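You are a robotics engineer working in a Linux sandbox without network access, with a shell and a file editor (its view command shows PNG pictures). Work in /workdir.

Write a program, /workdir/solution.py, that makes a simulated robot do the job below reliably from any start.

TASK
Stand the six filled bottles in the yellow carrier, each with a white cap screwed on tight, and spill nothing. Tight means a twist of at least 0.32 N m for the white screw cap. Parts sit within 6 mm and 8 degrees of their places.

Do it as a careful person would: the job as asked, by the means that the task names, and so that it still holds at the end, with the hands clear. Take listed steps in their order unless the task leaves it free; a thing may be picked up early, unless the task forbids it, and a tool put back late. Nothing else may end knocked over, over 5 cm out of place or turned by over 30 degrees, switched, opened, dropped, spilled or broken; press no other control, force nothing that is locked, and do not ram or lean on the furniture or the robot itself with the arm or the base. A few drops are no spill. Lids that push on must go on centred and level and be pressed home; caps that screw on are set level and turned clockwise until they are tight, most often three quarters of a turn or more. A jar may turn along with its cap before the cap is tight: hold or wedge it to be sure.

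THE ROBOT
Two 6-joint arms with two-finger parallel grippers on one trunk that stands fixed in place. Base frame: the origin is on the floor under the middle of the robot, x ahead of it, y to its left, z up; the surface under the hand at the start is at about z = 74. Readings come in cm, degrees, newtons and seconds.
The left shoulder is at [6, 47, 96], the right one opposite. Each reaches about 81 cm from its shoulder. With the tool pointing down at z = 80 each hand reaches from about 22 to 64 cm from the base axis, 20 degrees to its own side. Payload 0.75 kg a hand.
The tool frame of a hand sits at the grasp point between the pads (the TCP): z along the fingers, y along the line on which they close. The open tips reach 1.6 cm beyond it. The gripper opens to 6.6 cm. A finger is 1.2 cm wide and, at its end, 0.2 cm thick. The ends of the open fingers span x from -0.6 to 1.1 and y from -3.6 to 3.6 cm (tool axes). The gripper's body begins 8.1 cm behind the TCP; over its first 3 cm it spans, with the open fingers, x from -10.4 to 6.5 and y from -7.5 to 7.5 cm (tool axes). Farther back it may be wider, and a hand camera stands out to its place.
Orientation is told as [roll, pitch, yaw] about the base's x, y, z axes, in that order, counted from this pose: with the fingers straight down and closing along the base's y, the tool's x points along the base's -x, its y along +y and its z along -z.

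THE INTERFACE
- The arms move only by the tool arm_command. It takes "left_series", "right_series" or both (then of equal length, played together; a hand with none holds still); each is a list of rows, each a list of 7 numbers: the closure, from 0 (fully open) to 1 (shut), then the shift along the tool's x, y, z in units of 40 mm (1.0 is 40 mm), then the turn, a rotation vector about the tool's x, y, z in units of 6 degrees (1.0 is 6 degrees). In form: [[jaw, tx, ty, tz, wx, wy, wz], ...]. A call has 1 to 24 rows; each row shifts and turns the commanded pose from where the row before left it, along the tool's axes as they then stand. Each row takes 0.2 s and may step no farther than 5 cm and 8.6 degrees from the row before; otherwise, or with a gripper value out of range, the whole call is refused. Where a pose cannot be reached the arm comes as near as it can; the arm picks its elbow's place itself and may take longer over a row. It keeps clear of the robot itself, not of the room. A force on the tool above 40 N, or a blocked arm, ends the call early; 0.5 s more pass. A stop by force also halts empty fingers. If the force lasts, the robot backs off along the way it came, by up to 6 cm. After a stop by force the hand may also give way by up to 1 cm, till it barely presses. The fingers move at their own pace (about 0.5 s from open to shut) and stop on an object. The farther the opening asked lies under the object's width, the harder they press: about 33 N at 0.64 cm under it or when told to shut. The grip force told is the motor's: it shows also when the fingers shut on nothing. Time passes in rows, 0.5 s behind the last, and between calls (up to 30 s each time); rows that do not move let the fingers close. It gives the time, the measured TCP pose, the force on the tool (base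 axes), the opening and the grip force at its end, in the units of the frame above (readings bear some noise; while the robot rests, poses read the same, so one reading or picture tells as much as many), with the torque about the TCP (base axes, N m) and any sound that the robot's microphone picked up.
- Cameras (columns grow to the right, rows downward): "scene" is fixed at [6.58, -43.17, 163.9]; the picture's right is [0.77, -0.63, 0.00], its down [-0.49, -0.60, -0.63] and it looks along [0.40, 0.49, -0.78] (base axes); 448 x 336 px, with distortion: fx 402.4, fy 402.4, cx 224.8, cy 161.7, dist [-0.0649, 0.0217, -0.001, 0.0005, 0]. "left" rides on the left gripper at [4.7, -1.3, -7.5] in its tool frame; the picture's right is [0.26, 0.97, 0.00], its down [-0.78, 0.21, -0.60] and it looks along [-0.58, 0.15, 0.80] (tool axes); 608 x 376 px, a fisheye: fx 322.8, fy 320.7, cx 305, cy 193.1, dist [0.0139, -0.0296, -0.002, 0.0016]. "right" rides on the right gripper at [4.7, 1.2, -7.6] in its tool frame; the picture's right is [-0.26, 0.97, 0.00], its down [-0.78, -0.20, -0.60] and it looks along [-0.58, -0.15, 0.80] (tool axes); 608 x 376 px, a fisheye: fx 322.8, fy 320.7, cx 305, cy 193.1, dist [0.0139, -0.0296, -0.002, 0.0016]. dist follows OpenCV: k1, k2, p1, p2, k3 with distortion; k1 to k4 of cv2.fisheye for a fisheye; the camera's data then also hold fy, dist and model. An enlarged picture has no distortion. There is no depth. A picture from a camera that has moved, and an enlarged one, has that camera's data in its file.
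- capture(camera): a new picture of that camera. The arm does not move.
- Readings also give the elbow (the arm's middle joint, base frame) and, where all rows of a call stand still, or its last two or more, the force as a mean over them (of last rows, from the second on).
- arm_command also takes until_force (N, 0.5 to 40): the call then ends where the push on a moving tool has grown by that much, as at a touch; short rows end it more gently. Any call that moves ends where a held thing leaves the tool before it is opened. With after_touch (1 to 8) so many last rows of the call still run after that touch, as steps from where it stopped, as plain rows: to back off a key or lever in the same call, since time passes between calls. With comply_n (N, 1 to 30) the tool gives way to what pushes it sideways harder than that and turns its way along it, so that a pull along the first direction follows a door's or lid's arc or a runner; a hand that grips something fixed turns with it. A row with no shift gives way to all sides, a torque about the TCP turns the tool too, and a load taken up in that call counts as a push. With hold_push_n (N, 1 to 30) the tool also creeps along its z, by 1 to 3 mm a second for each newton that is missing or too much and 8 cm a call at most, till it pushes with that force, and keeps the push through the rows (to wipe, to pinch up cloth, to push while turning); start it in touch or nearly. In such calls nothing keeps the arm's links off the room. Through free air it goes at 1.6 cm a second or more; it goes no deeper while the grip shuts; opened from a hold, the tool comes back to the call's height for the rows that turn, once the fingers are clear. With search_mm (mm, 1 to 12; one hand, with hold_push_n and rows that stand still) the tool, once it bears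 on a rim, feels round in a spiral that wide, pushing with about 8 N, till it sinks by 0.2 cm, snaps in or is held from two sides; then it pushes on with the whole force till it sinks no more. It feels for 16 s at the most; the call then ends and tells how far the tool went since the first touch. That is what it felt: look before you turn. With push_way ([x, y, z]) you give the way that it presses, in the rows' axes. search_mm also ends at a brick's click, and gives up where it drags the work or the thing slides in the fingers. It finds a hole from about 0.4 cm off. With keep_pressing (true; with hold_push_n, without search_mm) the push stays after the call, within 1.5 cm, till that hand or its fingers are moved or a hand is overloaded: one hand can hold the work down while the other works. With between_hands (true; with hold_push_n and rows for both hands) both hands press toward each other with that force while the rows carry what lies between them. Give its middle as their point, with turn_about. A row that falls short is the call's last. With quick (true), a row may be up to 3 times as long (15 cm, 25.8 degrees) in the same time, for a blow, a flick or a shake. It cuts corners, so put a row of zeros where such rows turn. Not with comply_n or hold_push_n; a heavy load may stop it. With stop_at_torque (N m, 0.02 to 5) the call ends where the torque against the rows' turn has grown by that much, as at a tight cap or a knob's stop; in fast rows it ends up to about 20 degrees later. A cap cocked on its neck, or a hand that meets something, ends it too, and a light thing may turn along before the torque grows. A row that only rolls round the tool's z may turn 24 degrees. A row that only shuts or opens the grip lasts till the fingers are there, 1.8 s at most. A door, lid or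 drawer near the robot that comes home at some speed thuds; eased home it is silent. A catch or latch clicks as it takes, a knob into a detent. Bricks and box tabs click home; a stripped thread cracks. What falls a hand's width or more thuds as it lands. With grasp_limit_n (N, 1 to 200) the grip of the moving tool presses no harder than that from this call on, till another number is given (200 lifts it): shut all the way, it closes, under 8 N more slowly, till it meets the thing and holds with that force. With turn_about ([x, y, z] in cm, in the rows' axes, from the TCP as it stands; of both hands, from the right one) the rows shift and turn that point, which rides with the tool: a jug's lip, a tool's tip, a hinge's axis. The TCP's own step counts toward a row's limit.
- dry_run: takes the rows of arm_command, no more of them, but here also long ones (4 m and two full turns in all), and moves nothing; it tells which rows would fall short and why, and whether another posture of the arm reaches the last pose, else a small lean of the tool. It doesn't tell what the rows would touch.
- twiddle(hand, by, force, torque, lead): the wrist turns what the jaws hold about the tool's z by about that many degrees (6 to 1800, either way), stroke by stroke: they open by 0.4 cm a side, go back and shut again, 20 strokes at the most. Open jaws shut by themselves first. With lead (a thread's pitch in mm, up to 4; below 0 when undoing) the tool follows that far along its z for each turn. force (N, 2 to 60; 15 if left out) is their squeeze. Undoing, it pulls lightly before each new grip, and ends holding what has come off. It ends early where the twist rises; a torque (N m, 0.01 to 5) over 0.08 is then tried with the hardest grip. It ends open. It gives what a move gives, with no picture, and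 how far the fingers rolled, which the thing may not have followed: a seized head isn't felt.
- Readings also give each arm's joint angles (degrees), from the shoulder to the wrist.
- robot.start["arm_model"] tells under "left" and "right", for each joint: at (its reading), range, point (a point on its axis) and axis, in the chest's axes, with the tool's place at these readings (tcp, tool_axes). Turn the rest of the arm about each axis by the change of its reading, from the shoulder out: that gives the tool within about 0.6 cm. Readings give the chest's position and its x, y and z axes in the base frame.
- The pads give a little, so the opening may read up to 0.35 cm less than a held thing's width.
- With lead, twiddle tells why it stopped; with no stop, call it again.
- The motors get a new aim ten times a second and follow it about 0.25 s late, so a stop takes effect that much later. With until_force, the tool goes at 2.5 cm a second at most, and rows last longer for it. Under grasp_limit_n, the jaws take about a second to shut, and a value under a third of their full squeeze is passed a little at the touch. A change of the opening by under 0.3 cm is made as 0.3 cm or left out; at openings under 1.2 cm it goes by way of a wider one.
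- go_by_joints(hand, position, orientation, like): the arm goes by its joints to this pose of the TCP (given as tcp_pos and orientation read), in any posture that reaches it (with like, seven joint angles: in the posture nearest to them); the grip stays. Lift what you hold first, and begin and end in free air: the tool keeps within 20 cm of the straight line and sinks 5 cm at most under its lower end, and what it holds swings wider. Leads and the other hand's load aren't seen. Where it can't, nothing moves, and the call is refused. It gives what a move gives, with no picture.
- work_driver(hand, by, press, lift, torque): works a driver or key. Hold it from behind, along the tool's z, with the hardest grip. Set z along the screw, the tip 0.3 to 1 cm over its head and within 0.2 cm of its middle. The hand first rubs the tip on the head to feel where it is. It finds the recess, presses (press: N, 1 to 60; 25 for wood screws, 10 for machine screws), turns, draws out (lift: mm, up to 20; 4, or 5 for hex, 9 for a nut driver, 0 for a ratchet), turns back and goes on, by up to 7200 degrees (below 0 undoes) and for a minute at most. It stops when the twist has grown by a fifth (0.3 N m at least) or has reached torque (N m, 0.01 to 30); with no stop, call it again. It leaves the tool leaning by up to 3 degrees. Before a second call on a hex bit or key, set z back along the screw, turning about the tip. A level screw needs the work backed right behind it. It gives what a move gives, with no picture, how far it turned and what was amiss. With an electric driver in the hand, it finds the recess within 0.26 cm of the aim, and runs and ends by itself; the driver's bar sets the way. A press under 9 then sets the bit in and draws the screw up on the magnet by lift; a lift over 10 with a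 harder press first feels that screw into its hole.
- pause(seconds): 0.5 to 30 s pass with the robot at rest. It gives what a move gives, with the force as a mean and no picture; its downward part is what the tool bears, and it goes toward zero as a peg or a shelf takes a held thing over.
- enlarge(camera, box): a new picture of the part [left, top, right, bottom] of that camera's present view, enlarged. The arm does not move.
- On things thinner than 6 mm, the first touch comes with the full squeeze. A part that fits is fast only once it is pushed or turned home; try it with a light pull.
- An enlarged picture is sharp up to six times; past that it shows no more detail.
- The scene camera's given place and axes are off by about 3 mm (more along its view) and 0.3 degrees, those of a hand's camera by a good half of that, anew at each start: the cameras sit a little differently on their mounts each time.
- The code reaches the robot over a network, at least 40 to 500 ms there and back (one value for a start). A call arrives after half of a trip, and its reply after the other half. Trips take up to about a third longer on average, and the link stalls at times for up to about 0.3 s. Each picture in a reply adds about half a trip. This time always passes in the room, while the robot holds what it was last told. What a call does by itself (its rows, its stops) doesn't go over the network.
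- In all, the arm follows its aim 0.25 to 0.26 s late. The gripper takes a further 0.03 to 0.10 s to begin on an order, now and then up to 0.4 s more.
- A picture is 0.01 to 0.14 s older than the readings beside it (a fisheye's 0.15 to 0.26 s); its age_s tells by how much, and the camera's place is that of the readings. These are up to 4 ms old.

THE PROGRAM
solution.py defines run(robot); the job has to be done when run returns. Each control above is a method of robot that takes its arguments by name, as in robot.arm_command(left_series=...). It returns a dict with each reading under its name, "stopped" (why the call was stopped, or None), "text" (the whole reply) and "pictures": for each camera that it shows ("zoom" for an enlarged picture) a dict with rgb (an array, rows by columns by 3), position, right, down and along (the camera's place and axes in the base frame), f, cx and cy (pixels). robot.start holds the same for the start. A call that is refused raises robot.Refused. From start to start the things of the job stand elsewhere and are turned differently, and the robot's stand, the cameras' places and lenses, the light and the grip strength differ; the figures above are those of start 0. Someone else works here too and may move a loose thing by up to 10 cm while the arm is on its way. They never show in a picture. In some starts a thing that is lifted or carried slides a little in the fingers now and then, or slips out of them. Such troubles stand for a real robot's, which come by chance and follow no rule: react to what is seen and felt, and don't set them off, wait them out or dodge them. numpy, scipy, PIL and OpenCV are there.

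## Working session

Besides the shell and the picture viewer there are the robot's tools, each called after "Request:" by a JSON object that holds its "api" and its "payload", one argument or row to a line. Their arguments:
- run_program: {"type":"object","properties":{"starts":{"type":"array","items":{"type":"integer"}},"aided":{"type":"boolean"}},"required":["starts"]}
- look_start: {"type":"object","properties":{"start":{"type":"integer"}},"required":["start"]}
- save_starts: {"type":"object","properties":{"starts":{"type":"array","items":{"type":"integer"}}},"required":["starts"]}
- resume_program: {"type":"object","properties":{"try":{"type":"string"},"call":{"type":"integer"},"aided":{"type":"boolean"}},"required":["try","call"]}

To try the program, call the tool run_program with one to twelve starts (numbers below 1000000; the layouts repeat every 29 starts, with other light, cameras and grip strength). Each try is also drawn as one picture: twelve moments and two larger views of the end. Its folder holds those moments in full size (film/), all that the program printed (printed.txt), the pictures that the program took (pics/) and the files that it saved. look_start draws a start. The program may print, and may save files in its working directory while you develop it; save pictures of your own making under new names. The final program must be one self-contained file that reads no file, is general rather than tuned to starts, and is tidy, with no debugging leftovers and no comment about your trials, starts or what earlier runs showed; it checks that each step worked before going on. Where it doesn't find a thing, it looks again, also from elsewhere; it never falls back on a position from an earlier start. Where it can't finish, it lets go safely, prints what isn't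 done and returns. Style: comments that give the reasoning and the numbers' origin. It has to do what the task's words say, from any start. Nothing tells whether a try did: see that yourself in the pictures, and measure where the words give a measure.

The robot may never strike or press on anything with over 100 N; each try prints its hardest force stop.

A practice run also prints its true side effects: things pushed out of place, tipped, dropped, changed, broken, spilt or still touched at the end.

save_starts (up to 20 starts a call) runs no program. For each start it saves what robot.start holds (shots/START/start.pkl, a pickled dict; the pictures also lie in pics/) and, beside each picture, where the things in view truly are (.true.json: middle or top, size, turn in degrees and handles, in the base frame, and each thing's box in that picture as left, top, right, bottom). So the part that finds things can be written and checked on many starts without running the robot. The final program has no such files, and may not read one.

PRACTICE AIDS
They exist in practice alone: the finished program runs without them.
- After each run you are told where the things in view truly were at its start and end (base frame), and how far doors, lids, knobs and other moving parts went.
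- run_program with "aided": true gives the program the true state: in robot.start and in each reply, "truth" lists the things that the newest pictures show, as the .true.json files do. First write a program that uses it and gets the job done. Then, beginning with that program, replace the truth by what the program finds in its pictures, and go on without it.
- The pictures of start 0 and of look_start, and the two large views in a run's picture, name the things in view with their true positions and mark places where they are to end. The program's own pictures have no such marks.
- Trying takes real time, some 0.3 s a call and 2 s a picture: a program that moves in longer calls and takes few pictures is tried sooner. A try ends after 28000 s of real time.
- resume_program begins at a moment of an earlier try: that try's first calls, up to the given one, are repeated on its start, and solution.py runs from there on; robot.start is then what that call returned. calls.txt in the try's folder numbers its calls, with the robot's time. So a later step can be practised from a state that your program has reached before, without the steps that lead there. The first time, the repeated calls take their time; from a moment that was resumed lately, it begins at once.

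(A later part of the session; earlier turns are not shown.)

```bash
cd /workdir; cat dev/src/c_vision.py
```

```text
# ------------------------------------------------------------------------------------ seeing

class View:
    """A hand camera's picture. Its pose follows the arm's calibration as that is refined."""

    def __init__(self, arm, picture):
        self.arm, self.picture = arm, picture
        eye, eye_axes = camera_pose(picture)
        axes = eye_axes @ arm.eye_axes.T
        self.joints = arm.solve(eye - axes @ arm.eye, axes, true=False)
        self.update()

        rgb = cv2.GaussianBlur(picture['rgb'].astype(np.float32), (0, 0), 0.8)
        top, bottom = rgb.max(2), rgb.min(2)
        grey = rgb[(top - bottom < 0.3 * top) & (top > 40) & (top < 235)]
        # Most of the room is grey, which gives the colour cast and the exposure: grey becomes 1.
        r, g, b = cv2.split(rgb / (grey.mean(0) if len(grey) else np.float32(128)))
        self.layers = {
            'blue': b - r,
            'yellow': (r + g) / 2 - b,
            'white': np.minimum(r, b),
            'dark': -g,
            'is blue': ((b - r > 0.15 * (b + r) + 0.03) & (g - r > 0.3 * (b - r))).astype(np.float32),
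            'is yellow': ((b < 0.42 * r) & (g > 0.6 * r) & (g < 0.98 * r) & (r > 0.25)).astype(np.float32),
        }
        self.hidden = np.zeros(r.shape, np.uint8)
        for side in (-1, 1):
            sections = self.pixels((finger_points(arm.gap, side) - arm.eye) @ arm.eye_axes).astype(np.int32)
            for a, b in zip(sections[:-1], sections[1:]):
                cv2.fillConvexPoly(self.hidden, cv2.convexHull(np.vstack([a, b])), 1)
        self.hidden = cv2.dilate(self.hidden, np.ones((9, 9), np.uint8))

    def hide(self, arm):
        """Leave out what the other arm covers."""
        points, radii = body(arm, arm.joints, arm.gap)
        sizes = self.picture['f'] * np.maximum(radii, 1.7) / length(points - self.eye)
        for pixel, size in zip(self.project(points).astype(int), sizes.astype(int)):
            cv2.circle(self.hidden, pixel.tolist(), int(size), 1, -1)

    def update(self):
        self.eye, self.axes = self.arm.camera(self.joints)

    def pixels(self, points):
        """Pixels of points in the camera's frame, by OpenCV's fisheye model."""
        picture = self.picture
        off_axis = np.maximum(length(points[..., :2]), 1e-9)
        angle = np.minimum(np.arctan2(off_axis, points[..., 2]), 1.5)
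        radius = angle * np.polyval(list(picture['dist'][::-1]) + [1], angle ** 2)
        return (points[..., :2] * (radius / off_axis)[..., None] * [picture['f'], picture['fy']]
                + [picture['cx'], picture['cy']])

    def project(self, points):
        return self.pixels((points - self.eye) @ self.axes)

    def sample(self, layer, pixels):
        """A layer's values; NaN outside the picture and behind the fingers."""
        where = [pixels[..., 1], pixels[..., 0]]
        values = map_coordinates(self.layers[layer], where, order=1, cval=np.nan)
        return np.where(map_coordinates(self.hidden, where, order=0, cval=1), np.nan, values)


def mean_seen(values, axis=-1):
    """The mean of the values that are not NaN, and the share of those."""
    seen = np.isfinite(values)
    return np.where(seen, values, 0).sum(axis) / np.maximum(seen.sum(axis), 1), seen.mean(axis)


class Box:
    """An upright box with its origin in the middle of its underside."""

    def __init__(self, size, layer, contrast, corner):
        self.corners = grid([-0.5, 0.5], [-0.5, 0.5], [0, 1]) * size
        self.layer, self.contrast, self.corner = layer, contrast, corner

    def outline(self, eye):
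        """Points on the outline seen from eye, and outward normals (all in the box's frame)."""
        middle = self.corners.mean(0)
        rays = self.corners - eye
        along = unit(middle - eye)
        across = unit(np.cross(along, X + 0.3 * Y))
        flat = np.c_[rays @ across, rays @ np.cross(along, across)] / (rays @ along)[:, None]
        hull = self.corners[cv2.convexHull(flat.astype(np.float32), returnPoints=False)[:, 0]]
        points, normals = [], []
        for a, b in zip(hull, np.roll(hull, -1, 0)):
            normal = unit(np.cross(b - a, a - eye))
            for distance in np.arange(self.corner, length(b - a) - self.corner, 0.5):
                points.append(a + distance * unit(b - a))
                normals.append(normal * np.sign(normal @ (a - middle)))
        return np.array(points), np.array(normals)


class Round:
    """A body of revolution about z, given by its (radius, height) profile from the bottom up."""

    def __init__(self, profile, layer, contrast):
        self.profile, self.layer, self.contrast = profile, layer, contrast
        step = np.diff(profile, axis=0)
        slope = np.degrees(np.arctan2(-step[:, 0], step[:, 1]))   # of the normal, above the level
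        rings = []
        for i, (a, b) in enumerate(zip(profile[:-1], profile[1:])):
            rings += [(*point, slope[i]) for point in between(a, b, int(length(b - a) / 0.25) + 1)]
            if i + 1 < len(slope):                                # a fan of normals at each corner
                rings += [(*b, s) for s in np.arange(slope[i] + 4, slope[i + 1], 4)]
        rings = np.array([ring for ring in rings if abs(ring[2]) < 89])
        spin = turn(2, np.arange(0, 360, 4.0))
        tilt = np.radians(rings[:, 2])
        self.points = inverse(spin @ np.array([rings[:, 0], 0 * tilt, rings[:, 1]])).reshape(-1, 3)
        self.normals = inverse(spin @ np.array([np.cos(tilt), 0 * tilt, np.sin(tilt)])).reshape(-1, 3)

    def outline(self, eye):
        """The points where rays from eye graze the body and meet no other part of it."""
        grazing = np.abs((unit(self.points - eye) * self.normals).sum(1)) < 0.04
        points, normals = self.points[grazing], self.normals[grazing]
        rays = points - eye
        share = (self.profile[:, 1] - eye[2]) / np.where(np.abs(rays[:, 2:]) < 1e-6, 1e-6, rays[:, 2:])
        passes = length(eye[:2] + share[..., None] * rays[:, None, :2]) - self.profile[:, 0]
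        free = passes.min(1) > -0.03
        return points[free], normals[free]


def bottle_profile():
    """The bottle's outline as measured in side views, with the origin at its mouth."""
    height, radius = np.array([(0, 2.3), (0.3, 2.9), (1.1, 3.24), (8.5, 3.24), (10.5, 3.1), (12, 2.8),
                               (13.6, 2.6), (15.2, 2.8), (17.7, 3.2), (19.2, 2.95), (20.3, 2.3),
                               (21.3, 1.35)]).T
    heights = np.linspace(0, height[-1], 72)
    body = np.c_[PchipInterpolator(height, radius)(heights), heights]
    neck = [(1.33, 21.78), (1.6, 21.8), (1.6, 21.96), (1.35, 21.98), (1.35, 23.2), (1.28, BOTTLE_HEIGHT),
            (0, BOTTLE_HEIGHT)]
    return np.vstack([(0, 0), body, neck]) - [0, BOTTLE_HEIGHT]


# Each shape names the layer in which it stands out, and the least step there that is its edge.
CARRIER = Box(CARRIER_SIZE, 'yellow', 0.08, corner=0.5)
BOARD = Box(BOARD_SIZE, 'dark', 0.08, corner=2.5)
BOTTLE = Round(bottle_profile(), 'blue', 0.06)
CAPPED_BOTTLE = Round(bottle_profile()[:-4], 'blue', 0.06)
NECK = Round(bottle_profile()[-7:], 'blue', 0.05)
# A cap's side may be lit or in shade, so only its top is used; the origin is the top's middle.
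CAP = Round(np.array([(0, -0.04), (CAP_RADIUS, -0.04), (CAP_RADIUS, 0), (0, 0)]), 'white', 0.1)
HELD_CAP = Round(np.array([(0, -CAP_HEIGHT), (CAP_RADIUS, -CAP_HEIGHT), (CAP_RADIUS, 0), (0, 0)]), 'white', 0.06)


def placed(pose, points):
    """Points of a thing in the base frame; a pose is a position and a rotation vector."""
    return pose[:3] + points @ rotation(pose[3:]).T


def outline_in(view, shape, pose):
    """A thing's outline in a picture: its points about 3 pixels apart, their pixels and normals."""
    points, normals = shape.outline((view.eye - pose[:3]) @ rotation(pose[3:]))
    pixels = view.project(placed(pose, points))
    keep = np.unique((pixels // 3).astype(int) @ [1, 10000], return_index=True)[1]
    outward = unit(view.project(placed(pose, points[keep] + 0.01 * normals[keep])) - pixels[keep])
    return points[keep], pixels[keep], outward


class Edges:
    """The edges that a picture shows within reach pixels of a thing's expected outline."""

    def __init__(self, view, shape, pose, reach):
        self.view, self.pose = view, pose
        points, pixels, outward = outline_in(view, shape, pose)
        offsets = np.arange(-reach - 1.5, reach + 1.6, 0.5)
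        profile = view.sample(shape.layer, pixels[:, None] + outward[:, None] * offsets[:, None])
        self.visible = np.isfinite(profile[:, len(offsets) // 2]).sum()
        steps, offsets = np.nan_to_num(profile[:, :-4] - profile[:, 4:]), offsets[2:-2]
        best = 1 + (steps * (1 - 0.3 * (offsets / reach) ** 2))[:, 1:-1].argmax(1)
        before, peak, after = (steps[np.arange(len(best)), best + i] for i in (-1, 0, 1))
        found = (peak > shape.contrast) & (peak > np.maximum(before, after)) & (before * after != 0)
        offset = offsets[best] + 0.25 * (before - after) / np.minimum(before - 2 * peak + after, -1e-6)
        self.points, self.outward = points[found], outward[found]
        self.pixels = (pixels + outward * offset[:, None])[found]

    def misses(self):
        return ((self.view.project(placed(self.pose, self.points)) - self.pixels) * self.outward).sum(1)

    def support(self):
        """The share of the visible outline that has an edge within a pixel or half a millimetre."""
        pixel_size = length(self.pose[:3] - self.view.eye) / self.view.picture['f']
        return (np.abs(self.misses()) < max(1.0, 0.07 / pixel_size)).sum() / max(self.visible, 25)


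def adjust(unknowns, misses, scale):
    """Gauss-Newton steps, in place, that heed misses the less the farther they lie beyond scale.

    unknowns lists (values, expected values, spreads); a spread of 0 keeps that value as it is.
    """
    free = [(values, i, expected[i], spread[i]) for values, expected, spread in unknowns
            for i in np.flatnonzero(spread)]
    now, slopes = misses(), []
    for values, i, _, _ in free:
        values[i] += 1e-3
        slopes.append((misses() - now) / 1e-3)
        values[i] -= 1e-3
    slopes = np.array(slopes)
    firmness = np.array([spread ** -2.0 for _, _, _, spread in free])
    strayed = np.array([values[i] - expected for values, i, expected, _ in free])
    step = np.zeros(len(free))
    for _ in range(8):
        weighted = slopes / (1 + ((now + step @ slopes) / scale) ** 2) / max(scale, 1.0) ** 2
        step = np.linalg.solve(weighted @ slopes.T + np.diag(firmness), -weighted @ now - firmness * strayed)
    for (values, i, _, _), change in zip(free, step):
        values[i] += change


def fit(views, shapes, expected, spread, reaches=(8, 5, 3, 2.5), start=None):
    """The pose at which a thing's outlines lie on the pictures' edges, and each view's support."""
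    pose = np.array(expected if start is None else start, float)
    for reach in reaches:
        edges = [Edges(view, shape, pose, reach) for view in views for shape in shapes]
        adjust([(pose, expected, np.array(spread))], lambda: np.concatenate([e.misses() for e in edges]),
               max(0.5, reach / 4))
    return pose, np.array([e.support() for e in edges]).reshape(len(views), -1).mean(1)


def search(views, shape, layer, poses, depth):
    """Of many level poses, the one whose outline has most of layer depth cm inside, least outside."""
    scores = np.zeros(len(poses))
    for view, yaw in product(views, np.unique(poses[:, 5])):
        chosen, axes = poses[:, 5] == yaw, turn(2, yaw)
        points, normals = shape.outline((view.eye - poses[:, :3].mean(0)) @ axes)
        every = slice(None, None, len(points) // 50 + 1)
        inside, outside = (view.sample(layer, view.project(
            poses[chosen, None, :3] + (points + side * depth * normals)[every] @ axes.T)) for side in (-1, 1))
        scores[chosen] += np.clip(np.nan_to_num(inside - outside), -1, 1).mean(1)
    return poses[scores.argmax()]


def poses_around(pose, reach, step, yaws=(0,)):
    shifts = np.arange(-reach, reach + step / 2, step)
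    return pose + grid(shifts, shifts, [0], [0], [0], yaws)


def spot_carrier(views):
    """Roughly where the carrier is: the place whose surroundings are yellow in most pictures."""
    places = grid(np.arange(25, 71, 1.5), np.arange(-40, 41, 1.5), [BOARD_TOP])
    inside = grid([-5, 0, 5], [-8, -4, 0, 4, 8], [3, 7])
    score = sum(np.nan_to_num(view.sample('is yellow', view.project(places[:, None] + inside))).mean(1)
                for view in views)
    if score.max() < 0.4:
        return None
    return np.r_[places[score > 0.9 * score.max()].mean(0), 0, 0, 0]


def carrier_shift(view, carrier):
    """By how many pixels the carrier stands off its expected place in a picture."""
    shape = np.zeros(view.hidden.shape, np.uint8)
    cv2.fillConvexPoly(shape, cv2.convexHull(outline_in(view, CARRIER, carrier)[1].astype(np.int32)), 1)
    pattern = 2.0 * shape - cv2.dilate(shape, np.ones((15, 15), np.uint8))
    reach = 90                              # 16 degrees: twice the readings' worst error
    match = cv2.matchTemplate(np.pad(view.layers['is yellow'], reach), pattern.astype(np.float32), cv2.TM_CCORR)
    return np.array(cv2.minMaxLoc(match)[3]) - reach


def calibrate(arms, views, carrier):
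    """Fit both arms' errors, the carrier's pose and the board's to all pictures at once."""
    def renewed(misses):
        for view in views:
            view.update()
        return np.concatenate([miss() for miss in misses])

    def refine(things, reaches):
        for reach in reaches:
            edges = [Edges(view, shape, pose, reach) for view in views for shape, pose in things]
            adjust(errors + [(pose, pose.copy(), level) for _, pose in things],
                   lambda: renewed([e.misses for e in edges]), max(0.4, reach / 5))
            renewed([list])
        return np.array([e.support() for e in edges]).reshape(len(views), -1)

    errors = [(arm.calibration, np.zeros(15), CALIBRATION_SPREAD) for arm in arms]
    level = np.array([10.0, 10, 0, 0, 0, 10])
    middle = CARRIER_SIZE * Z / 2
    for scale in (25, 10, 5):
        seen = [view.project(carrier[:3] + middle) + carrier_shift(view, carrier) for view in views]
        adjust(errors + [(carrier, carrier.copy(), level)], lambda: renewed(
            [lambda: np.ravel([v.project(carrier[:3] + middle) - s for v, s in zip(views, seen)])]), scale)
        renewed([list])
        carrier = search(views, CARRIER, 'is yellow', poses_around(
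            carrier * [1, 1, 1, 1, 1, 0], 2, 1, np.arange(-90, 90, 7.5)), 1.0)
    refine([(CARRIER, carrier)], (16, 11, 7, 4))
    board = search(views[::2], BOARD, 'dark', poses_around(
        carrier * [1, 1, 0, 0, 0, 0] + [0, 0, TABLE, 0, 0, 0], 18, 1.5, np.arange(-20, 21, 5)), 1.2)
    board = fit(views, [BOARD], board, level, (12, 7, 4))[0]
    support = refine([(CARRIER, carrier), (BOARD, board)], (3, 2.5))
    return carrier, board, support[:, 0]
```

```bash
cd /workdir; cat dev/src/d_find.py dev/src/e_plan.py
```

```text
def box_distance(points, pose, size):
    """Signed distance to a level box that stands at pose; on the plan only, for 2-D points."""
    n = points.shape[-1]
    beyond = np.abs((points - (pose[:3] + size * Z / 2)[:n]) @ turn(2, pose[5])[:n, :n]) - size[:n] / 2
    return length(np.maximum(beyond, 0)) + np.minimum(beyond.max(-1), 0)


def ground(places, board):
    """The height of the board or the table under these places."""
    return np.where(box_distance(places[..., :2], board, BOARD_SIZE) < 0, BOARD_TOP, TABLE)


def peaks(places, scores, least, apart):
    """The best-scoring places, no two of them nearer than apart."""
    found = []
    for place in np.array(places)[np.argsort(-np.array(scores))][:np.sum(np.greater(scores, least))]:
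        if all(length(place[:2] - other[:2]) > apart for other in found):
            found.append(place)
    return found


def upright(position):
    return np.r_[position, 0, 0, 0]


def blueness(views, mouths):
    """Which share of a bottle at each of these places is blue, and how many pictures' worth saw it."""
    heights = np.arange(2, 20.1, 2.25) - BOTTLE_HEIGHT
    blue = seen = 0
    for view in views:
        across = unit(np.cross(Z, mouths - view.eye))[:, None, None] * np.array([-2.0, 0, 2])[:, None]
        pixels = view.project(mouths[:, None, None] + heights[:, None, None] * Z + across)
        visible = view.sample('is yellow', pixels) < 0.5     # what the carrier hides tells nothing
        blue += np.where(visible, view.sample('is blue', pixels), 0).mean((1, 2))
        seen += visible.mean((1, 2))
    return blue / np.maximum(seen, 1e-6), seen


def whiteness(views, tops):
    """How surely there is a white disc at each of these places: up to 0.25 if many pictures agree."""
    ring = turn(2, np.arange(0, 360, 45))[:, :, 0]
    contrasts = []
    for view in views:
        middle = view.project(tops[:, None] + 0.85 * ring)
        inside = view.sample('white', middle).min(1)
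        outside = np.sort(view.sample('white', view.project(tops[:, None] + 2.3 * ring)))[:, 5]
        covered = (view.sample('is blue', middle) + view.sample('is yellow', middle)).max(1) > 0.5
        contrasts.append(np.where(covered, np.nan, (inside - outside) / (inside + outside + 1e-6)))
    contrast, share = mean_seen(np.clip(contrasts, -0.05, 0.25), 0)
    return contrast * share / (share + 1.5 / len(views))


def find_standing(views, shape, height, guesses, least, apart):
    """Fit things of this height at the guesses; keep those that two pictures bear out.

    Near the board's edge a thing may stand on either level, so both are tried.
    """
    found, scores = [], []
    for guess, level in product(guesses, (TABLE, BOARD_TOP)):
        pose, support = fit(views, [shape], upright([*guess[:2], level + height]), [2, 2, 0, 0, 0, 0], (6, 4, 2.5))
        found.append(pose[:3])
        scores.append(support.mean() if np.sort(support)[-2] > least else 0)
    return peaks(found, scores, 0, apart)


def find_things(views, carrier, board):
    """The mouths of the bottles outside the carrier and the tops of the loose caps."""
    def places(step, height, room):
        plan = grid(np.arange(board[0] - 19, board[0] + 26, step), np.arange(-54, 54, step))
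        plan = plan[box_distance(plan, carrier, CARRIER_SIZE) > room]
        return np.c_[plan, ground(plan, board) + height]

    mouths = places(1.0, BOTTLE_HEIGHT, 2.0)
    blue, seen = blueness(views, mouths)
    guesses = peaks(mouths, blue * np.minimum(seen / 1.5, 1), 0.75, 4.0)
    tops = places(0.5, CAP_HEIGHT, 1.0)
    return (find_standing(views, BOTTLE, BOTTLE_HEIGHT, guesses[:14], 0.3, 5.8),
            find_standing(views, CAP, CAP_HEIGHT, peaks(tops, whiteness(views, tops), 0.02, 2.8)[:14], 0.5, 2.8))


def has_cap(views, mouth):
    return whiteness(views, poses_around(upright(mouth + CAP_RISE * Z), 0.8, 0.4)[:, :3]).max() > 0.07


def find_carrier(views, last):
    """The carrier where it was, or wherever near there it fits the pictures better."""
    moved = search(views, CARRIER, 'is yellow', poses_around(last, 11, 1, np.arange(-30, 31, 10)), 1.0)
    fits = [fit(views, [CARRIER], guess, [2, 2, 0, 0, 0, 5]) for guess in (last, moved)]
    return max(fits, key=lambda found: found[1].mean())[0]


# ---------------------------------------------------------------------------------- planning

CEILING = 102.5         # free of the bottles (99.3) and of the leaflet behind them (100.5)
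STAND_OFF = 6.0         # how far back along the tool a hand stops to look before it grips
NECK_GAP, CAP_GAP = 5.0, 4.6
MARGINS = 1.2, 0.6      # room to keep round a hand: a generous one, and one for tight places
LOW_LIFT = 2.3          # a foot this high passes over loose caps
HIGH_LIFT = 10.7        # and this high it passes 1.5 cm over the carrier's rim

Grip = namedtuple('Grip', 'arm thing axes')
Carry = namedtuple('Carry', 'arm bottle goal path')
Capping = namedtuple('Capping', 'capper hold pick')


class World:
    """What stands where. A bottle is given by the middle of its mouth, a cap by that of its top."""

    def __init__(self, carrier, board, bottles, caps):
        self.carrier, self.board, self.bottles, self.caps = carrier, board, list(bottles), list(caps)

    def moved(self, thing, *place):
        """The world with a thing put at place, or taken out if none is given."""
        def swap(things):
            return [new for old in things for new in (place if old is thing else [old])]
        return World(self.carrier, self.board, swap(self.bottles), swap(self.caps))

    def cells(self):
        """Where the mouths of the six stowed bottles belong."""
        plan = grid([-0.5, 0.5], [-1, 0, 1], [0]) * CELL_PITCH
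        return placed(self.carrier, plan + (CELL_FLOOR + BOTTLE_HEIGHT) * Z)

    def unstowed(self):
        return [bottle for bottle in self.bottles if box_distance(bottle[:2], self.carrier, CARRIER_SIZE) > 0]

    def free_cells(self):
        """The cells to fill next: the far row first, as a filled near row bars the way to it."""
        free = [cell for cell in self.cells() if gap_to(self.bottles, cell) > BOTTLE_RADIUS]
        return [cell for cell in free if cell[0] > max(other[0] for other in free) - CELL_PITCH / 2]

    def spots(self, step, radius, height):
        """Places on the board where a thing of this radius fits, and how much room it has there."""
        reach = BOARD_SIZE[:2] / 2 - radius - 0.3
        places = placed(self.board, grid(*[np.linspace(-r, r, int(2 * r / step) + 1) for r in reach], [0]))
        places[:, 2] = BOARD_TOP + height
        room = np.min([gap_to(self.bottles, places) - BOTTLE_RADIUS, gap_to(self.caps, places) - CAP_RADIUS,
                       box_distance(places[:, :2], self.carrier, CARRIER_SIZE)], 0) - radius
        return places[room > 0.8], room[room > 0.8]

    def room(self, arm, joints, gap):
        """How far the arm stays from everything at these joints; -inf where they are not usable."""
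        points, radii = body(arm, np.nan_to_num(joints), gap)
        x, y, z = np.moveaxis(points, -1, 0)
        # The leaflet leans back from 3 cm behind the board. Only fingers may come near the ground.
        leaflet = np.maximum(self.board[0] + 18.5 + 0.45 * (z - TABLE) - x, np.abs(y - self.board[1]) - 25)
        room = np.where(np.arange(len(radii)) < 2 * finger_points(gap, 1)[..., 0].size, np.inf,
                        np.minimum(z - BOARD_TOP, leaflet))
        room = np.minimum(room, np.maximum(x - 18.3, z - 83.3))     # the robot's own platform
        room = np.minimum(room, box_distance(points, self.carrier, CARRIER_SIZE))
        for a, b, c in self.bottles:
            radius = np.clip(c - z - 0.2, CAP_RADIUS, BOTTLE_RADIUS)
            room = np.minimum(room, np.maximum(np.hypot(x - a, y - b) - radius, z - c - CAP_RISE))
        for a, b, c in self.caps:
            room = np.minimum(room, np.maximum(np.hypot(x - a, y - b) - CAP_RADIUS, z - c))
        return np.where(usable(joints), (room - radii).min(-1), -np.inf)


def gap_to(things, places):
    """The distance on the plan from places to the nearest of things."""
    return np.min([length((places - thing)[..., :2]) for thing in things] + [np.full(places.shape[:-1], 99.0)], 0)


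def raised(joints, degrees):
    """The hands work at shoulder height, so this one joint lifts them straight up from anywhere."""
    return joints - np.multiply.outer(degrees, [0, 1, 0, 0, 0, 0])


def lowest(arm, joints):
    points, radii = body(arm, joints, FULL_GAP)
    return (points[..., 2] - radii).min(-1)


def overhead(arm, joints):
    """These joints, raised just enough to be above everything."""
    options = raised(joints, np.arange(0, 60, 2.0))
    return options[np.argmax(lowest(arm, options) > CEILING)]


def room_to_grip(world, arm, position, axes, gap):
    """The least room on the way to each of these grips: down from above, then along the tool."""
    line = arm.solve(position - np.multiply.outer([0, STAND_OFF / 2, STAND_OFF], axes[..., 2]), axes)
    descent = raised(line[-1][None], np.arange(3, 28, 3.0)[:, None])
    return world.room(arm, np.concatenate([line, descent]), gap).min(0)


def top_grip(mouth, axes):
    """The TCP for holding a neck or its cap: the pads' middle 0.5 cm under the mouth."""
    return mouth - 0.5 * Z - 0.6 * axes[..., 2]


def waist_grip(mouth):
    return mouth + (WAIST_HEIGHT - BOTTLE_HEIGHT) * Z


def cap_grip(top, axes):
    """The TCP for taking a loose cap, with the finger tips 0.25 cm off the ground."""
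    height = 0.25 - CAP_HEIGHT - 1.6 * axes[..., 2, 2] - 0.85 * axes[..., 2, 0]
    return top - 1.1 * axes[..., 2] * [1, 1, 0] + height[..., None] * Z


def route(world, start, goal, low):
    """The corners of a short and roomy way for a bottle, or None; a high one passes over the carrier."""
    nodes = np.vstack([start, goal, placed(world.board, grid(np.linspace(-12, 12, 11), np.linspace(-29, 29, 21), [0])),
                       world.cells(), placed(world.carrier, grid([-12, 12], [-CELL_PITCH, 0, CELL_PITCH], [0]))])[:, :2]
    legs = nodes - nodes[:, None]

    def passes(things, radius):
        nearest = np.full(legs.shape[:2], 99.0)
        for thing in things:
            offset = (thing[:2] - nodes)[:, None]
            share = np.clip((offset * legs).sum(-1) / np.maximum((legs * legs).sum(-1), 1e-9), 0, 1)
            nearest = np.minimum(nearest, length(offset - share[..., None] * legs))
        return nearest - radius - BOTTLE_RADIUS

    room, toll = passes(world.bottles, BOTTLE_RADIUS), 1.0
    if low:
        walls = box_points(-CARRIER_SIZE[:2] / 2, CARRIER_SIZE[:2] / 2, 2.5)
        room = np.minimum(room, passes(placed(world.carrier, np.c_[walls, 0 * walls[:, 0]]), 0.2))
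        toll = 1 + 2 * (passes(world.caps, CAP_RADIUS) < 0.5)   # should it slip, it had better land flat
    # Neighbours in the carrier leave 0.8 cm; 5 cm for each corner keeps the way simple.
    cost = np.where(room > 0.4, 5 + length(legs) * (toll + 3 * np.maximum(2.5 - room, 0) ** 2), 0)
    total, before = dijkstra(cost, indices=0, return_predecessors=True)
    if not np.isfinite(total[1]):
        return None
    way = [1]
    while way[-1]:
        way.append(before[way[-1]])
    return nodes[way[::-1]]


def plan_carry(world, arms, bottle, goal, lift, margin):
    """How to take a bottle by its top to goal: the tool's poses along the lifted way, or None.

    The tool keeps its dip, so the bottle stays upright, and swings freely about the vertical.
    """
    others = world.moved(bottle)
    corners = route(others, bottle, goal, lift == LOW_LIFT)
    if corners is None:
        return None
    plan = np.vstack([corners[0]] + [between(a, b, int(length(b - a) / 1.2) + 1)
                                     for a, b in zip(corners[:-1], corners[1:])])
    mouths = np.c_[plan, np.full(len(plan), BOARD_TOP + BOTTLE_HEIGHT + lift)]
    dips, swings = np.arange(30, 61, 5.0), np.arange(-40, 41, 10.0)

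    def axes_at(arm, mouth, dip, swing):
        return tool_axes(bearing(mouth - arm.shoulder) + swing, dip)

    options = []
    for arm in arms:
        ends = []
        for end, over in ((bottle, mouths[0]), (goal, mouths[-1])):
            axes = axes_at(arm, end, *grid(dips, swings).T)
            joints = arm.solve(top_grip(over, axes), axes)
            room = np.where(usable(joints), room_to_grip(others, arm, top_grip(end, axes), axes, NECK_GAP), -np.inf)
            # Room counts most; then a bent elbow and wrist, which leave slack for corrections.
            ease = np.minimum(room, 2.5) + np.nan_to_num(np.minimum(joints[:, [2, 4]], [50, 35])).sum(1) / 30
            ends.append(np.where(room > margin, ease, -np.inf).reshape(len(dips), len(swings)))
        scores = (ends[0][:, :, None] + ends[1][:, None] - np.abs(dips - 42)[:, None, None] / 20
                  - np.abs(swings - swings[:, None]) / 60 - np.abs(swings) / 200)
        options += [(-scores[d, a, b], arm, dips[d], swings[a], swings[b]) for d, a, b in np.argwhere(np.isfinite(scores))]
    for _, arm, dip, first, last in sorted(options, key=lambda option: option[0])[:40]:
        axes = axes_at(arm, mouths, dip, np.linspace(first, last, len(mouths)))
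        path = arm.solve(top_grip(mouths, axes), axes)
        if others.room(arm, path, 3.0).min() > margin:
            return Carry(arm, bottle, goal, path)
    return None


def plan_stowing(world, arms, bottle, margin):
    """The way into a free cell, the one hardest to reach first."""
    for cell in sorted(world.free_cells(), key=lambda c: -min(length(c - arm.shoulder) for arm in arms)):
        carry = plan_carry(world, arms, bottle, cell, HIGH_LIFT, margin)
        if carry:
            return carry
    return None


def plan_hold(world, arm, bottle, margin):
    """A grip on the waist. It dips by only 10 degrees, to stay under the hand that caps."""
    axes = tool_axes(arm.sign * np.arange(-10, 121, 5.0), 10.0)
    position = np.tile(waist_grip(bottle), (len(axes), 1))
    room = room_to_grip(world.moved(bottle), arm, position, axes, FULL_GAP)
    joints = np.nan_to_num(arm.solve(position, axes))
    ease = np.minimum(room, 3) + np.minimum(joints[:, [2, 4]], [55, 45]).sum(1) / 30 - np.abs(joints[:, 3:]).max(1) / 100
    return Grip(arm, bottle, axes[np.where(room > margin, ease, -np.inf).argmax()]) if room.max() > margin else None


def plan_pick(world, arm, cap, margin, dip=90.0):
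    """A grip on a loose cap; only an upright one will do for screwing it on."""
    swings = np.arange(0, 360, 15.0) if dip == 90 else np.arange(-60, 61, 10.0)
    axes = tool_axes(bearing(cap - arm.shoulder) + swings, dip)
    room = room_to_grip(world.moved(cap), arm, cap_grip(cap, axes), axes, CAP_GAP)
    ease = np.minimum(room, 3) - np.abs(np.nan_to_num(arm.solve(cap_grip(cap, axes), axes)[:, 5])) / 200
    return Grip(arm, cap, axes[ease.argmax()]) if room.max() > margin else None


def reaches_over(arm, mouth):
    """Whether the upright tool can work over this mouth: 5 cm short of its limit at that height."""
    return length((mouth - arm.shoulder)[..., :2]) < 50.5


def plan_capping(world, arms, bottle, capped, margin):
    """Who holds this bottle and who caps it, with which cap (if it has none yet), or None."""
    for capper, holder in permutations(arms):
        hold = reaches_over(capper, bottle) and plan_hold(world, holder, bottle, margin)
        if not hold:
            continue
        if capped:
            return Capping(capper, hold, None)
        # Caps near the carrier go first: stowed bottles will crowd them.
        for cap in sorted(world.caps, key=lambda top: box_distance(top[:2], world.carrier, CARRIER_SIZE)):
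            pick = plan_pick(world, capper, cap, margin)
            if pick:
                return Capping(capper, hold, pick)
    return None


def plan_round(world, arms, bottles, capped, margin):
    """For one of these bottles: the way to a work place (None if it stands on one) and the capping."""
    options = [(0, bottle, bottle) for bottle in bottles]
    for bottle in bottles:
        spots, room = world.moved(bottle).spots(2.0, BOTTLE_RADIUS, BOTTLE_HEIGHT)
        # The holder needs the spot within 76 cm of its shoulder.
        good = (np.any([reaches_over(arm, spots) for arm in arms], 0) & (length(spots - bottle) > 2)
                & np.all([length(spots - arm.shoulder) < 76 for arm in arms], 0))
        cost = length(spots - bottle) + 4 * np.maximum(3.5 - room, 0) + 0.5 * spots[:, 0]
        options += [(cost[(spots == spot).all(1)][0], bottle, spot)
                    for spot in peaks(spots[good], -cost[good], -np.inf, 2.5)]
    for _, bottle, spot in sorted(options, key=lambda option: option[0]):
        then = world.moved(bottle, spot)
        capping = plan_capping(then, arms, spot, capped, margin)
        carry = capping and spot is not bottle and plan_carry(world, arms, bottle, spot, LOW_LIFT, margin)
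        if capping and (carry or spot is bottle) and plan_stowing(then, arms, spot, margin):
            return carry, capping
    return None


def plan_cap_move(world, arms, bottles, capped, margin):
    """Grips to take up and set down a cap that is in the way or that no upright tool can get at."""
    for cap in world.caps:
        without = world.moved(cap)
        plan = plan_round(without, arms, bottles, True, margin)
        if not plan:
            continue
        carry, capping = plan
        then = without.moved(carry.bottle, carry.goal, carry.bottle) if carry else without
        spots, room = then.spots(2.0, CAP_RADIUS, CAP_HEIGHT)
        ease = np.minimum(room, 4) + np.minimum(gap_to(then.bottles, spots), 15) - length(spots - cap) / 20
        ease[length((spots - capping.capper.shoulder)[:, :2]) > 55] = -np.inf
        for spot in peaks(spots, ease, -np.inf, 3.0)[:12]:
            if not capped and not plan_pick(then, capping.capper, spot, margin + 0.5):
                continue
            for dip, arm in product((70.0, 90.0, 55.0, 45.0), arms):
                grips = plan_pick(world, arm, cap, margin, dip), plan_pick(without, arm, spot, margin, dip)
                if all(grips):
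                    return grips
    return None


def plan_cap_return(world, arm):
    """Where to set down a cap that is left in the upright hand."""
    spots, room = world.spots(2.0, CAP_RADIUS, CAP_HEIGHT)
    ease = np.minimum(room, 4) + np.minimum(gap_to(world.bottles, spots), 15)
    for spot in peaks(spots, ease, -np.inf, 3.0):
        grip = plan_pick(world, arm, spot, MARGINS[0])
        if grip:
            return grip
    raise Trouble('there is no room to set the cap down')
```

```bash
cd /workdir; cat dev/src/f_job.py
```

```text
# ----------------------------------------------------------------------------------- the job

# Places of the right hand's camera and its roll; the left hand's are the mirror image. The first
# set turns every joint widely while the carrier stays in sight, as the calibration needs.
CARRIER_VIEWS = [((22, -5, 114), 0), ((24, 6, 116), 50), ((21, 4, 118), 150), ((26, -24, 118), 140),
                 ((40, -20, 116), 30), ((30, -31, 116), -100), ((54, -39, 116), -110)]
SIDE_VIEWS = [(30, -44, 126), (22, -18, 126), (32, -12, 121)]

BOTTLE_SQUEEZE = 17     # holds over 0.5 N m at the waist; the thin wall gives way at about 25 N
CAP_SQUEEZE = 200       # no limit
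TIGHT_TWIST = 0.48      # N m: half again the 0.32 asked for, as the reading includes friction
LOAD_SAG = 1.1          # how far a hand sinks under a full bottle


class Job:
    def __init__(self, robot):
        self.link = Link(robot)
        self.arms = [Arm(self.link, 'right'), Arm(self.link, 'left')]
        self.world = None
        self.capped = []        # the capped bottles outside the carrier
        self.tight = False      # whether the cap last put on was felt to be tight
        self.filled = set()     # the cells that hold a bottle

    def other(self, arm):
        return self.arms[arm is self.arms[0]]

    # ---- getting about

    def travel(self, arm, goal):
        """Up, across above everything, and down to goal."""
        start, end = overhead(arm, arm.joints), overhead(arm, goal)
        for extra in (0, 5, 10, 18, 30):
            if lowest(arm, raised(between(start, end, 24), extra)).min() > CEILING - 0.5:
                break
        arm.glide(raised(start, extra), raised(end, extra), goal)

    def park(self, arm, roll=PARKED[5]):
        self.travel(arm, np.r_[PARKED[:5], roll])

    def let_go(self, arm, gap):
        """Open and draw the fingers back along the tool."""
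        arm.open(gap)
        position, axes = arm.pose()
        arm.line(position - STAND_OFF * axes[:, 2], axes)

    def approach(self, arm, position, axes, gap=None):
        """Stop short of a grip and give the picture from there. It looks before it goes down, too."""
        near = arm.solve(position - STAND_OFF * axes[:, 2], axes)
        above = overhead(arm, near)
        self.travel(arm, above)
        if gap:
            arm.open(gap)
        if near[1] - above[1] > 4:
            self.check(self.look(arm))
        arm.glide(near, step=2.5)
        return self.check(self.look(arm))

    # ---- looking

    def look(self, arm):
        self.link.call('pause', seconds=0.5)    # a picture is up to 0.26 s old
        view = View(arm, self.link.call('capture', camera=arm.name)['pictures'][arm.name])
        view.hide(self.other(arm))
        return view

    def look_from(self, arm, eye, target, roll=0):
        """A list with the view from eye (mirrored for the left hand); empty if that is out of reach."""
        joints = arm.aimed_at(np.multiply(eye, [1, arm.sign, 1]), target, arm.sign * roll)
        if not usable(joints):
            return []
        self.travel(arm, joints)
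        return [self.look(arm)]

    def look_over(self, arm, target):
        """A view from the arm's own side and from about 45 degrees above."""
        for back, aside in ((22, 18), (14, 26), (24, 6)):
            eye = max(target[0] - back, 20), min(arm.sign * target[1] - aside, 4), 116
            for view in self.look_from(arm, eye, target):
                return view
        raise Trouble(f'the {arm.name} hand cannot look at {np.round(target)}')

    def check(self, view):
        """Stop if a bottle that this picture should show is not there."""
        blue, seen = blueness([view], np.reshape(self.world.bottles, (-1, 3)))
        if ((seen > 0.4) & (blue < 0.45)).any():
            raise Trouble('a bottle is not where it was')
        return view

    def sweep(self, arm, carrier):
        """Views of the arm's side of the table and of the strip in front of the carrier."""
        side = carrier[0] - 4, np.clip(carrier[1] - 23 * arm.sign, -32, 32), 82
        views = [view for eye in SIDE_VIEWS for view in self.look_from(arm, eye, side)]
        return views + self.look_from(arm, (22, -5, 120), (carrier[0] - 12, carrier[1], 76))

    def circle(self, arm, carrier):
        return [view for eye, roll in CARRIER_VIEWS for view in self.look_from(arm, eye, carrier[:3] + 5 * Z, roll)]

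    def calibrate(self):
        """Calibrate both arms and take stock."""
        for arm in self.arms:
            self.park(arm)
        views, carrier = [], upright([48, 0, BOARD_TOP])     # only where to look first
        for arm in self.arms:
            for eye, roll in CARRIER_VIEWS:
                views += self.look_from(arm, eye, carrier[:3] + 5 * Z, roll)
                spotted = spot_carrier(views)
                carrier = carrier if spotted is None else spotted
            views += self.sweep(arm, carrier)
            self.park(arm)
        carrier, board, support = calibrate(self.arms, views, carrier)
        if np.median(support) < 0.4:
            raise Trouble('the carrier is not found')
        self.take_stock(views, carrier, board)

    def survey(self, thorough):
        views = []
        for arm in self.arms:
            views += self.sweep(arm, self.world.carrier)
            if thorough:
                views += self.circle(arm, self.world.carrier)
            self.park(arm)
        self.take_stock(views, find_carrier(views, self.world.carrier), self.world.board)

    def take_stock(self, views, carrier, board):
        bottles, caps = find_things(views, carrier, board)
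        self.capped = [bottle for bottle in bottles if has_cap(views, bottle)]
        self.world = World(carrier, board, bottles, caps)
        cells = self.world.cells()
        self.filled |= {i for i, cell in enumerate(cells) if has_cap(views, cell)}
        self.world.bottles += [cells[i] for i in self.filled]

    # ---- caps

    def take_cap(self, grip):
        arm, axes = grip.arm, grip.axes
        view = self.approach(arm, cap_grip(grip.thing, axes), axes, CAP_GAP)
        pose, support = fit([view], [CAP], upright(grip.thing), [1, 1, 0, 0, 0, 0], (14, 8, 4, 2.5))
        if support[0] < 0.4:
            raise Trouble('the cap is not where it was')
        position = cap_grip(pose[:3], axes)
        arm.line(position - 1.5 * axes[:, 2], axes)
        arm.line(position, axes, 0.8)
        arm.settle(position, axes, 0.12, 0.15)
        arm.shut(CAP_SQUEEZE)
        if abs(arm.gap - 3.0) < 0.3:
            self.world = self.world.moved(grip.thing)
            arm.line(position - STAND_OFF * axes[:, 2], axes, 1.0)
        if abs(arm.gap - 3.0) >= 0.3:
            self.let_go(arm, CAP_GAP)
            raise Trouble('the cap is not in the fingers')

    def put_cap(self, grip):
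        arm, axes = grip.arm, grip.axes
        position = cap_grip(grip.thing, axes)
        self.approach(arm, position, axes)
        arm.line(position + Z, axes)
        arm.line(position, axes, 0.5)
        self.let_go(arm, CAP_GAP)
        self.park(arm)

    # ---- carrying

    def carry(self, plan):
        """Take a bottle by its neck or its cap and stand it at the plan's goal."""
        arm, bottle = plan.arm, plan.bottle
        capped = any(bottle is other for other in self.capped)
        axes = arm.chain(plan.path[0])[1]
        view = self.approach(arm, top_grip(bottle, axes), axes, NECK_GAP)
        pose, support = fit([view], [CAPPED_BOTTLE if capped else BOTTLE], upright(bottle),
                            [0.3, 0.3, 0, 0, 0, 0], (14, 8, 4, 2.5))
        if support[0] < 0.15:
            raise Trouble('the bottle is not where it was')
        position = top_grip(pose[:3], axes)
        arm.line(position, axes, 1.2)
        arm.settle(position, axes)
        arm.shut(CAP_SQUEEZE if capped else BOTTLE_SQUEEZE)
        if abs(arm.gap - (3.0 if capped else 2.55)) > 0.3:
            self.let_go(arm, NECK_GAP)
            raise Trouble('the bottle is not in the fingers')
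        self.world = self.world.moved(bottle)
        try:
            lifted = arm.chain(plan.path[0])[0]
            arm.line(lifted + LOAD_SAG * Z, axes, 0.8)
            arm.settle(lifted, axes, 0.3, 0.4)
            arm.follow(plan.path)
            if box_distance(plan.goal[:2], self.world.carrier, CARRIER_SIZE) < 0:
                self.lower_into_cell(plan)
            else:
                axes = arm.chain(plan.path[-1])[1]
                self.set_down(arm, top_grip(plan.goal, axes), axes)
        except Trouble:
            self.bring_back(plan, position)
            raise
        self.world.bottles.append(plan.goal)
        self.let_go(arm, NECK_GAP)

    def set_down(self, arm, position, axes):
        """Lower the held bottle till the ground bears it: the hand then stays up though told to sink."""
        arm.line(position + 0.8 * Z, axes, 0.8)
        arm.settle(position + 0.8 * Z, axes, 0.25, 0.4)
        arm.line(position - LOAD_SAG * Z, axes, 0.4)
        if not arm.holding:
            raise Trouble('the bottle has slipped out')
        if arm.pose()[0][2] - position[2] > 1.5:
            raise Trouble('something is under the bottle')

    def bring_back(self, plan, position):
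        """After a trouble, return along the way that was clear and leave the bottle where it stood."""
        arm = plan.arm
        if arm.holding:
            positions, axes = arm.chain(plan.path)[:2]
            nearest = length((positions - arm.pose()[0])[:, :2]).argmin()
            arm.line(positions[nearest], axes[nearest], 0.8)
            arm.settle(positions[nearest], axes[nearest], 0.3, 0.4)
            arm.follow(plan.path[nearest::-1])
            self.set_down(arm, position, axes[0])
        self.let_go(arm, NECK_GAP)

    def aim_at_cell(self, plan):
        """With the other hand's camera: where the TCP belongs over the cell, and how the foot hangs."""
        arm, carrier = plan.arm, self.world.carrier
        position, axes = arm.pose()
        mouth = position - top_grip(np.zeros(3), axes)
        view = self.look_over(self.other(arm), plan.goal - 13 * Z)
        seen, support = fit([view], [CARRIER], carrier, [0.4, 0.4, 0, 0, 0, 1], (6, 4, 2.5))
        if support[0] < 0.25:
            raise Trouble('the carrier is not where it was')
        cell = placed(seen, (plan.goal - carrier[:3]) @ rotation(carrier[3:]))
        pose, support = fit([view], [CAPPED_BOTTLE], upright(mouth), [0.15, 0.15, 0.15, 1, 1, 0], (12, 7, 4, 2.5))
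        if support[0] < 0.2:
            raise Trouble('the bottle does not hang as it should')
        foot = placed(pose, -BOTTLE_HEIGHT * Z)
        return position + (cell - pose[:3]), (foot - pose[:3]) * [1, 1, 0]

    def lower_into_cell(self, plan):
        """Bring the foot over the cell and lower it in stages, feeling for the rim and the dividers."""
        arm = plan.arm
        over, axes = arm.chain(plan.path[-1])[:2]
        for _ in range(3):
            arm.settle(over, axes, 0.25, 0.3)
            home, hang = self.aim_at_cell(plan)
            entry = np.r_[(home - hang)[:2], over[2]]
            arm.settle(entry, axes, 0.15, 0.3)
            for depth in (3.5, 7.0):
                arm.line(entry - depth * Z, axes, 0.6)
                if arm.pose()[0][2] > entry[2] - depth + 0.9:
                    break
            else:
                return self.set_down(arm, home, axes)
            arm.line(entry, axes, 0.8)
        raise Trouble('the bottle does not go into the cell')

    # ---- capping

    def hold(self, grip):
        """Take the bottle by its waist without shifting it, and give the place of its mouth."""
        arm, axes = grip.arm, grip.axes
        shape = CAPPED_BOTTLE if any(grip.thing is other for other in self.capped) else BOTTLE
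        view = self.check(self.look_over(arm, grip.thing - 10 * Z))
        pose, support = fit([view], [shape], upright(grip.thing), [1, 1, 0, 0, 0, 0], (12, 7, 4, 2.5))
        if support[0] < 0.3:
            raise Trouble('the bottle is not where it was')
        view = self.approach(arm, waist_grip(pose[:3]), axes, FULL_GAP)
        pose, support = fit([view], [shape], pose, [0.15, 0.15, 0, 0, 0, 0], (14, 8, 4, 2.5))
        if support[0] < 0.1:
            raise Trouble('the bottle is not where it was')
        position = waist_grip(pose[:3])
        arm.settle(position - STAND_OFF * axes[:, 2], axes, 0.25, 0.4)
        arm.line(position, axes, 1.0)
        arm.settle(position, axes, 0.15, 0.3)
        arm.shut(BOTTLE_SQUEEZE)
        if not 4.3 < arm.gap < 5.6:
            raise Trouble('the bottle is not in the fingers')
        return pose[:3]

    def set_cap(self, arm, mouth, axes):
        """Press the held cap onto the neck; give the mouth's height and the cap's top in the tool frame."""
        for _ in range(3):
            # From here the camera sees the mouth just past the held cap.
            beside = mouth - axes @ [2.0, 0, 6.0]
            self.travel(arm, arm.solve(beside, axes))
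            arm.settle(beside, axes, 0.25, 0.4)
            if not arm.holding:
                raise Trouble('the cap has slipped out')
            view = self.look(arm)
            position, now = arm.pose()
            pose, support = fit([view], [NECK], upright(mouth), [0.5, 0.5, 0.1, 0, 0, 0], (12, 7, 4, 2.5))
            mouth = pose[:3]
            cap, cap_support = fit([view], [HELD_CAP], np.r_[position + 0.5 * now[:, 2], 0, 0, 0],
                                   [0.1, 0.1, 0.05, 0, 0, 0], (8, 5, 3, 2.5))
            top = (cap[:3] - position) @ now
            level = mouth + CAP_HEIGHT * Z - axes @ top      # the TCP with the cap's rim at the mouth
            arm.line(level + 1.5 * Z, axes, 1.0)
            arm.line(level + 0.6 * Z, axes, 0.5)
            arm.settle(level + 0.6 * Z, axes, 0.09, 0.25, top)
            arm.line(level - 0.2 * Z, axes, 0.3)
            arm.rest(8, hold_push_n=5)
            if level[2] - arm.pose()[0][2] > 0.4:            # it sinks 0.75 cm before it meets the thread
                return mouth, top
            arm.line(level + 3 * Z, axes, 1.0)
        raise Trouble('the cap does not go onto the neck')

    def twist(self, capper):
        """The torque on the cap, as both hands feel it."""
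        return (capper.reading('torque')[2] - self.other(capper).reading('torque')[2]) / 2

    def roll(self, arm, degrees, step, **options):
        """Roll the tool clockwise (seen from above); give how far it went and whether it was stopped."""
        before, rows = arm.joints[5], int(abs(degrees) / step) + 1
        stopped = arm.send(np.tile([0, 0, 0, 0, 0, degrees / rows / 6], (rows, 1)), **options)
        return arm.sign * (arm.joints[5] - before), stopped

    def wind_back(self, arm, degrees):
        """Let go of the cap, roll back and take it again at the same place."""
        position = arm.pose()[0]
        arm.open(CAP_GAP)
        self.roll(arm, -degrees, 22)
        axes = tool_axes(bearing(-arm.pose()[1][:, 0]))
        arm.settle(position, axes, 0.12, 0.15)
        arm.shut(CAP_SQUEEZE)
        if abs(arm.gap - 3.0) > 0.3:
            raise Trouble('the cap is not in the fingers')
        return arm.pose()[0][2] - position[2]

    def screw(self, arm, mouth, top):
        """Turn the cap in strokes till it seats, then in small steps till it is tight."""
        turned, over_top = 0, top[2]
        while turned < 900:
            free = 165 - arm.sign * arm.joints[5]
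            if free < 50:
                over_top += self.wind_back(arm, 240)
                continue
            # A stop takes effect 0.25 s late, so the turn slows where the seat may come.
            stroke, step = (min(free, 240 - turned), 12) if turned < 220 else (min(free, 140), 6)
            went, stopped = self.roll(arm, stroke, step, hold_push_n=5, stop_at_torque=0.15)
            turned += went
            if not stopped:
                continue
            if 165 - arm.sign * arm.joints[5] < 50:
                over_top += self.wind_back(arm, 120)
            twists = []
            while len(twists) < 16 and max(twists + [0]) < TIGHT_TWIST:
                arm.send([[0, 0, 0, 0, 0, 0.5], [0] * 6, [0] * 6])
                twists.append(self.twist(arm))
                if len(twists) > 5 and max(twists) < 0.15:
                    break
            if max(twists) > 0.15:
                break
            turned += 3 * len(twists)
        else:
            raise Trouble('the cap does not take the thread')
        if arm.pose()[0][2] - over_top - mouth[2] > CAP_RISE + 0.45:
            raise Trouble('the cap is cocked')
        if max(twists) < 0.4:
            raise Trouble('the cap slips before it is tight')

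    def cap_bottle(self, plan):
        capper, holder, bottle = plan.capper, plan.hold.arm, plan.hold.thing
        # Rolled this far back, the wrist has over 300 degrees left for the first stroke.
        axes = tool_axes(bearing(bottle - capper.shoulder) + 150)
        if plan.pick:
            self.take_cap(plan.pick)
            self.park(capper, -150 * capper.sign)
        try:
            mouth = self.hold(plan.hold)
            try:
                mouth, top = self.set_cap(capper, mouth, axes) if plan.pick else self.regrip_cap(capper, mouth, axes)
                try:
                    self.screw(capper, mouth, top)
                finally:
                    self.let_go(capper, CAP_GAP)
            finally:
                self.park(capper)
        finally:
            if holder.jaw:
                self.let_go(holder, FULL_GAP)
            self.park(holder)
        mouth = np.r_[mouth[:2], bottle[2]]
        self.world, self.capped, self.tight = self.world.moved(bottle, mouth), [mouth], True

    def regrip_cap(self, arm, mouth, axes):
        """Take hold of a cap that already sits on the neck."""
        view = self.approach(arm, mouth + Z, axes, CAP_GAP)
        pose, support = fit([view], [CAP], upright(mouth + 0.6 * Z), [0.5, 0.5, 0.3, 0, 0, 0], (14, 8, 4, 2.5))
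        if support[0] < 0.4:
            raise Trouble('the cap is not on the neck')
        position = pose[:3] + 0.5 * Z
        arm.line(position, axes, 1.0)
        arm.settle(position, axes, 0.12, 0.15)
        arm.shut(CAP_SQUEEZE)
        return mouth, np.array([0, 0, arm.pose()[0][2] - pose[2]])

    # ---- the whole

    def stow(self):
        for margin in MARGINS:
            plan = plan_stowing(self.world, self.arms, self.capped[0], margin)
            if plan:
                self.carry(plan)
                self.filled.add(length(self.world.cells() - plan.goal).argmin())
                self.capped, self.tight = [], False
                return True
        return False

    def step(self):
        """Do the next thing that the table calls for."""
        for arm in self.arms:
            if arm.holding:
                return self.put_cap(plan_cap_return(self.world, arm))
        if self.capped and self.tight and self.stow():
            return
        bottles, capped = self.capped[:1] or self.world.unstowed(), bool(self.capped)
        for margin in MARGINS:
            plan = plan_round(self.world, self.arms, bottles, capped, margin)
            if plan:
                carry, capping = plan
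                if carry:
                    self.carry(carry)
                    self.park(carry.arm)
                    self.capped = [carry.goal] if capped else []
                if not (capped and self.tight):
                    self.cap_bottle(capping)
                self.stow()
                return
            grips = plan_cap_move(self.world, self.arms, bottles, capped, margin)
            if grips:
                self.take_cap(grips[0])
                return self.put_cap(grips[1])
        raise Trouble('no way to go on is found')

    def work(self):
        self.calibrate()
        troubles = 0
        while len(self.filled) < 6 and troubles < 3:
            try:
                self.step()
            except Trouble as trouble:
                print('Looking again:', trouble)
                troubles += 1
            for arm in self.arms:
                self.park(arm)
            self.survey(False)


def run(robot):
    Job(robot).work()
```

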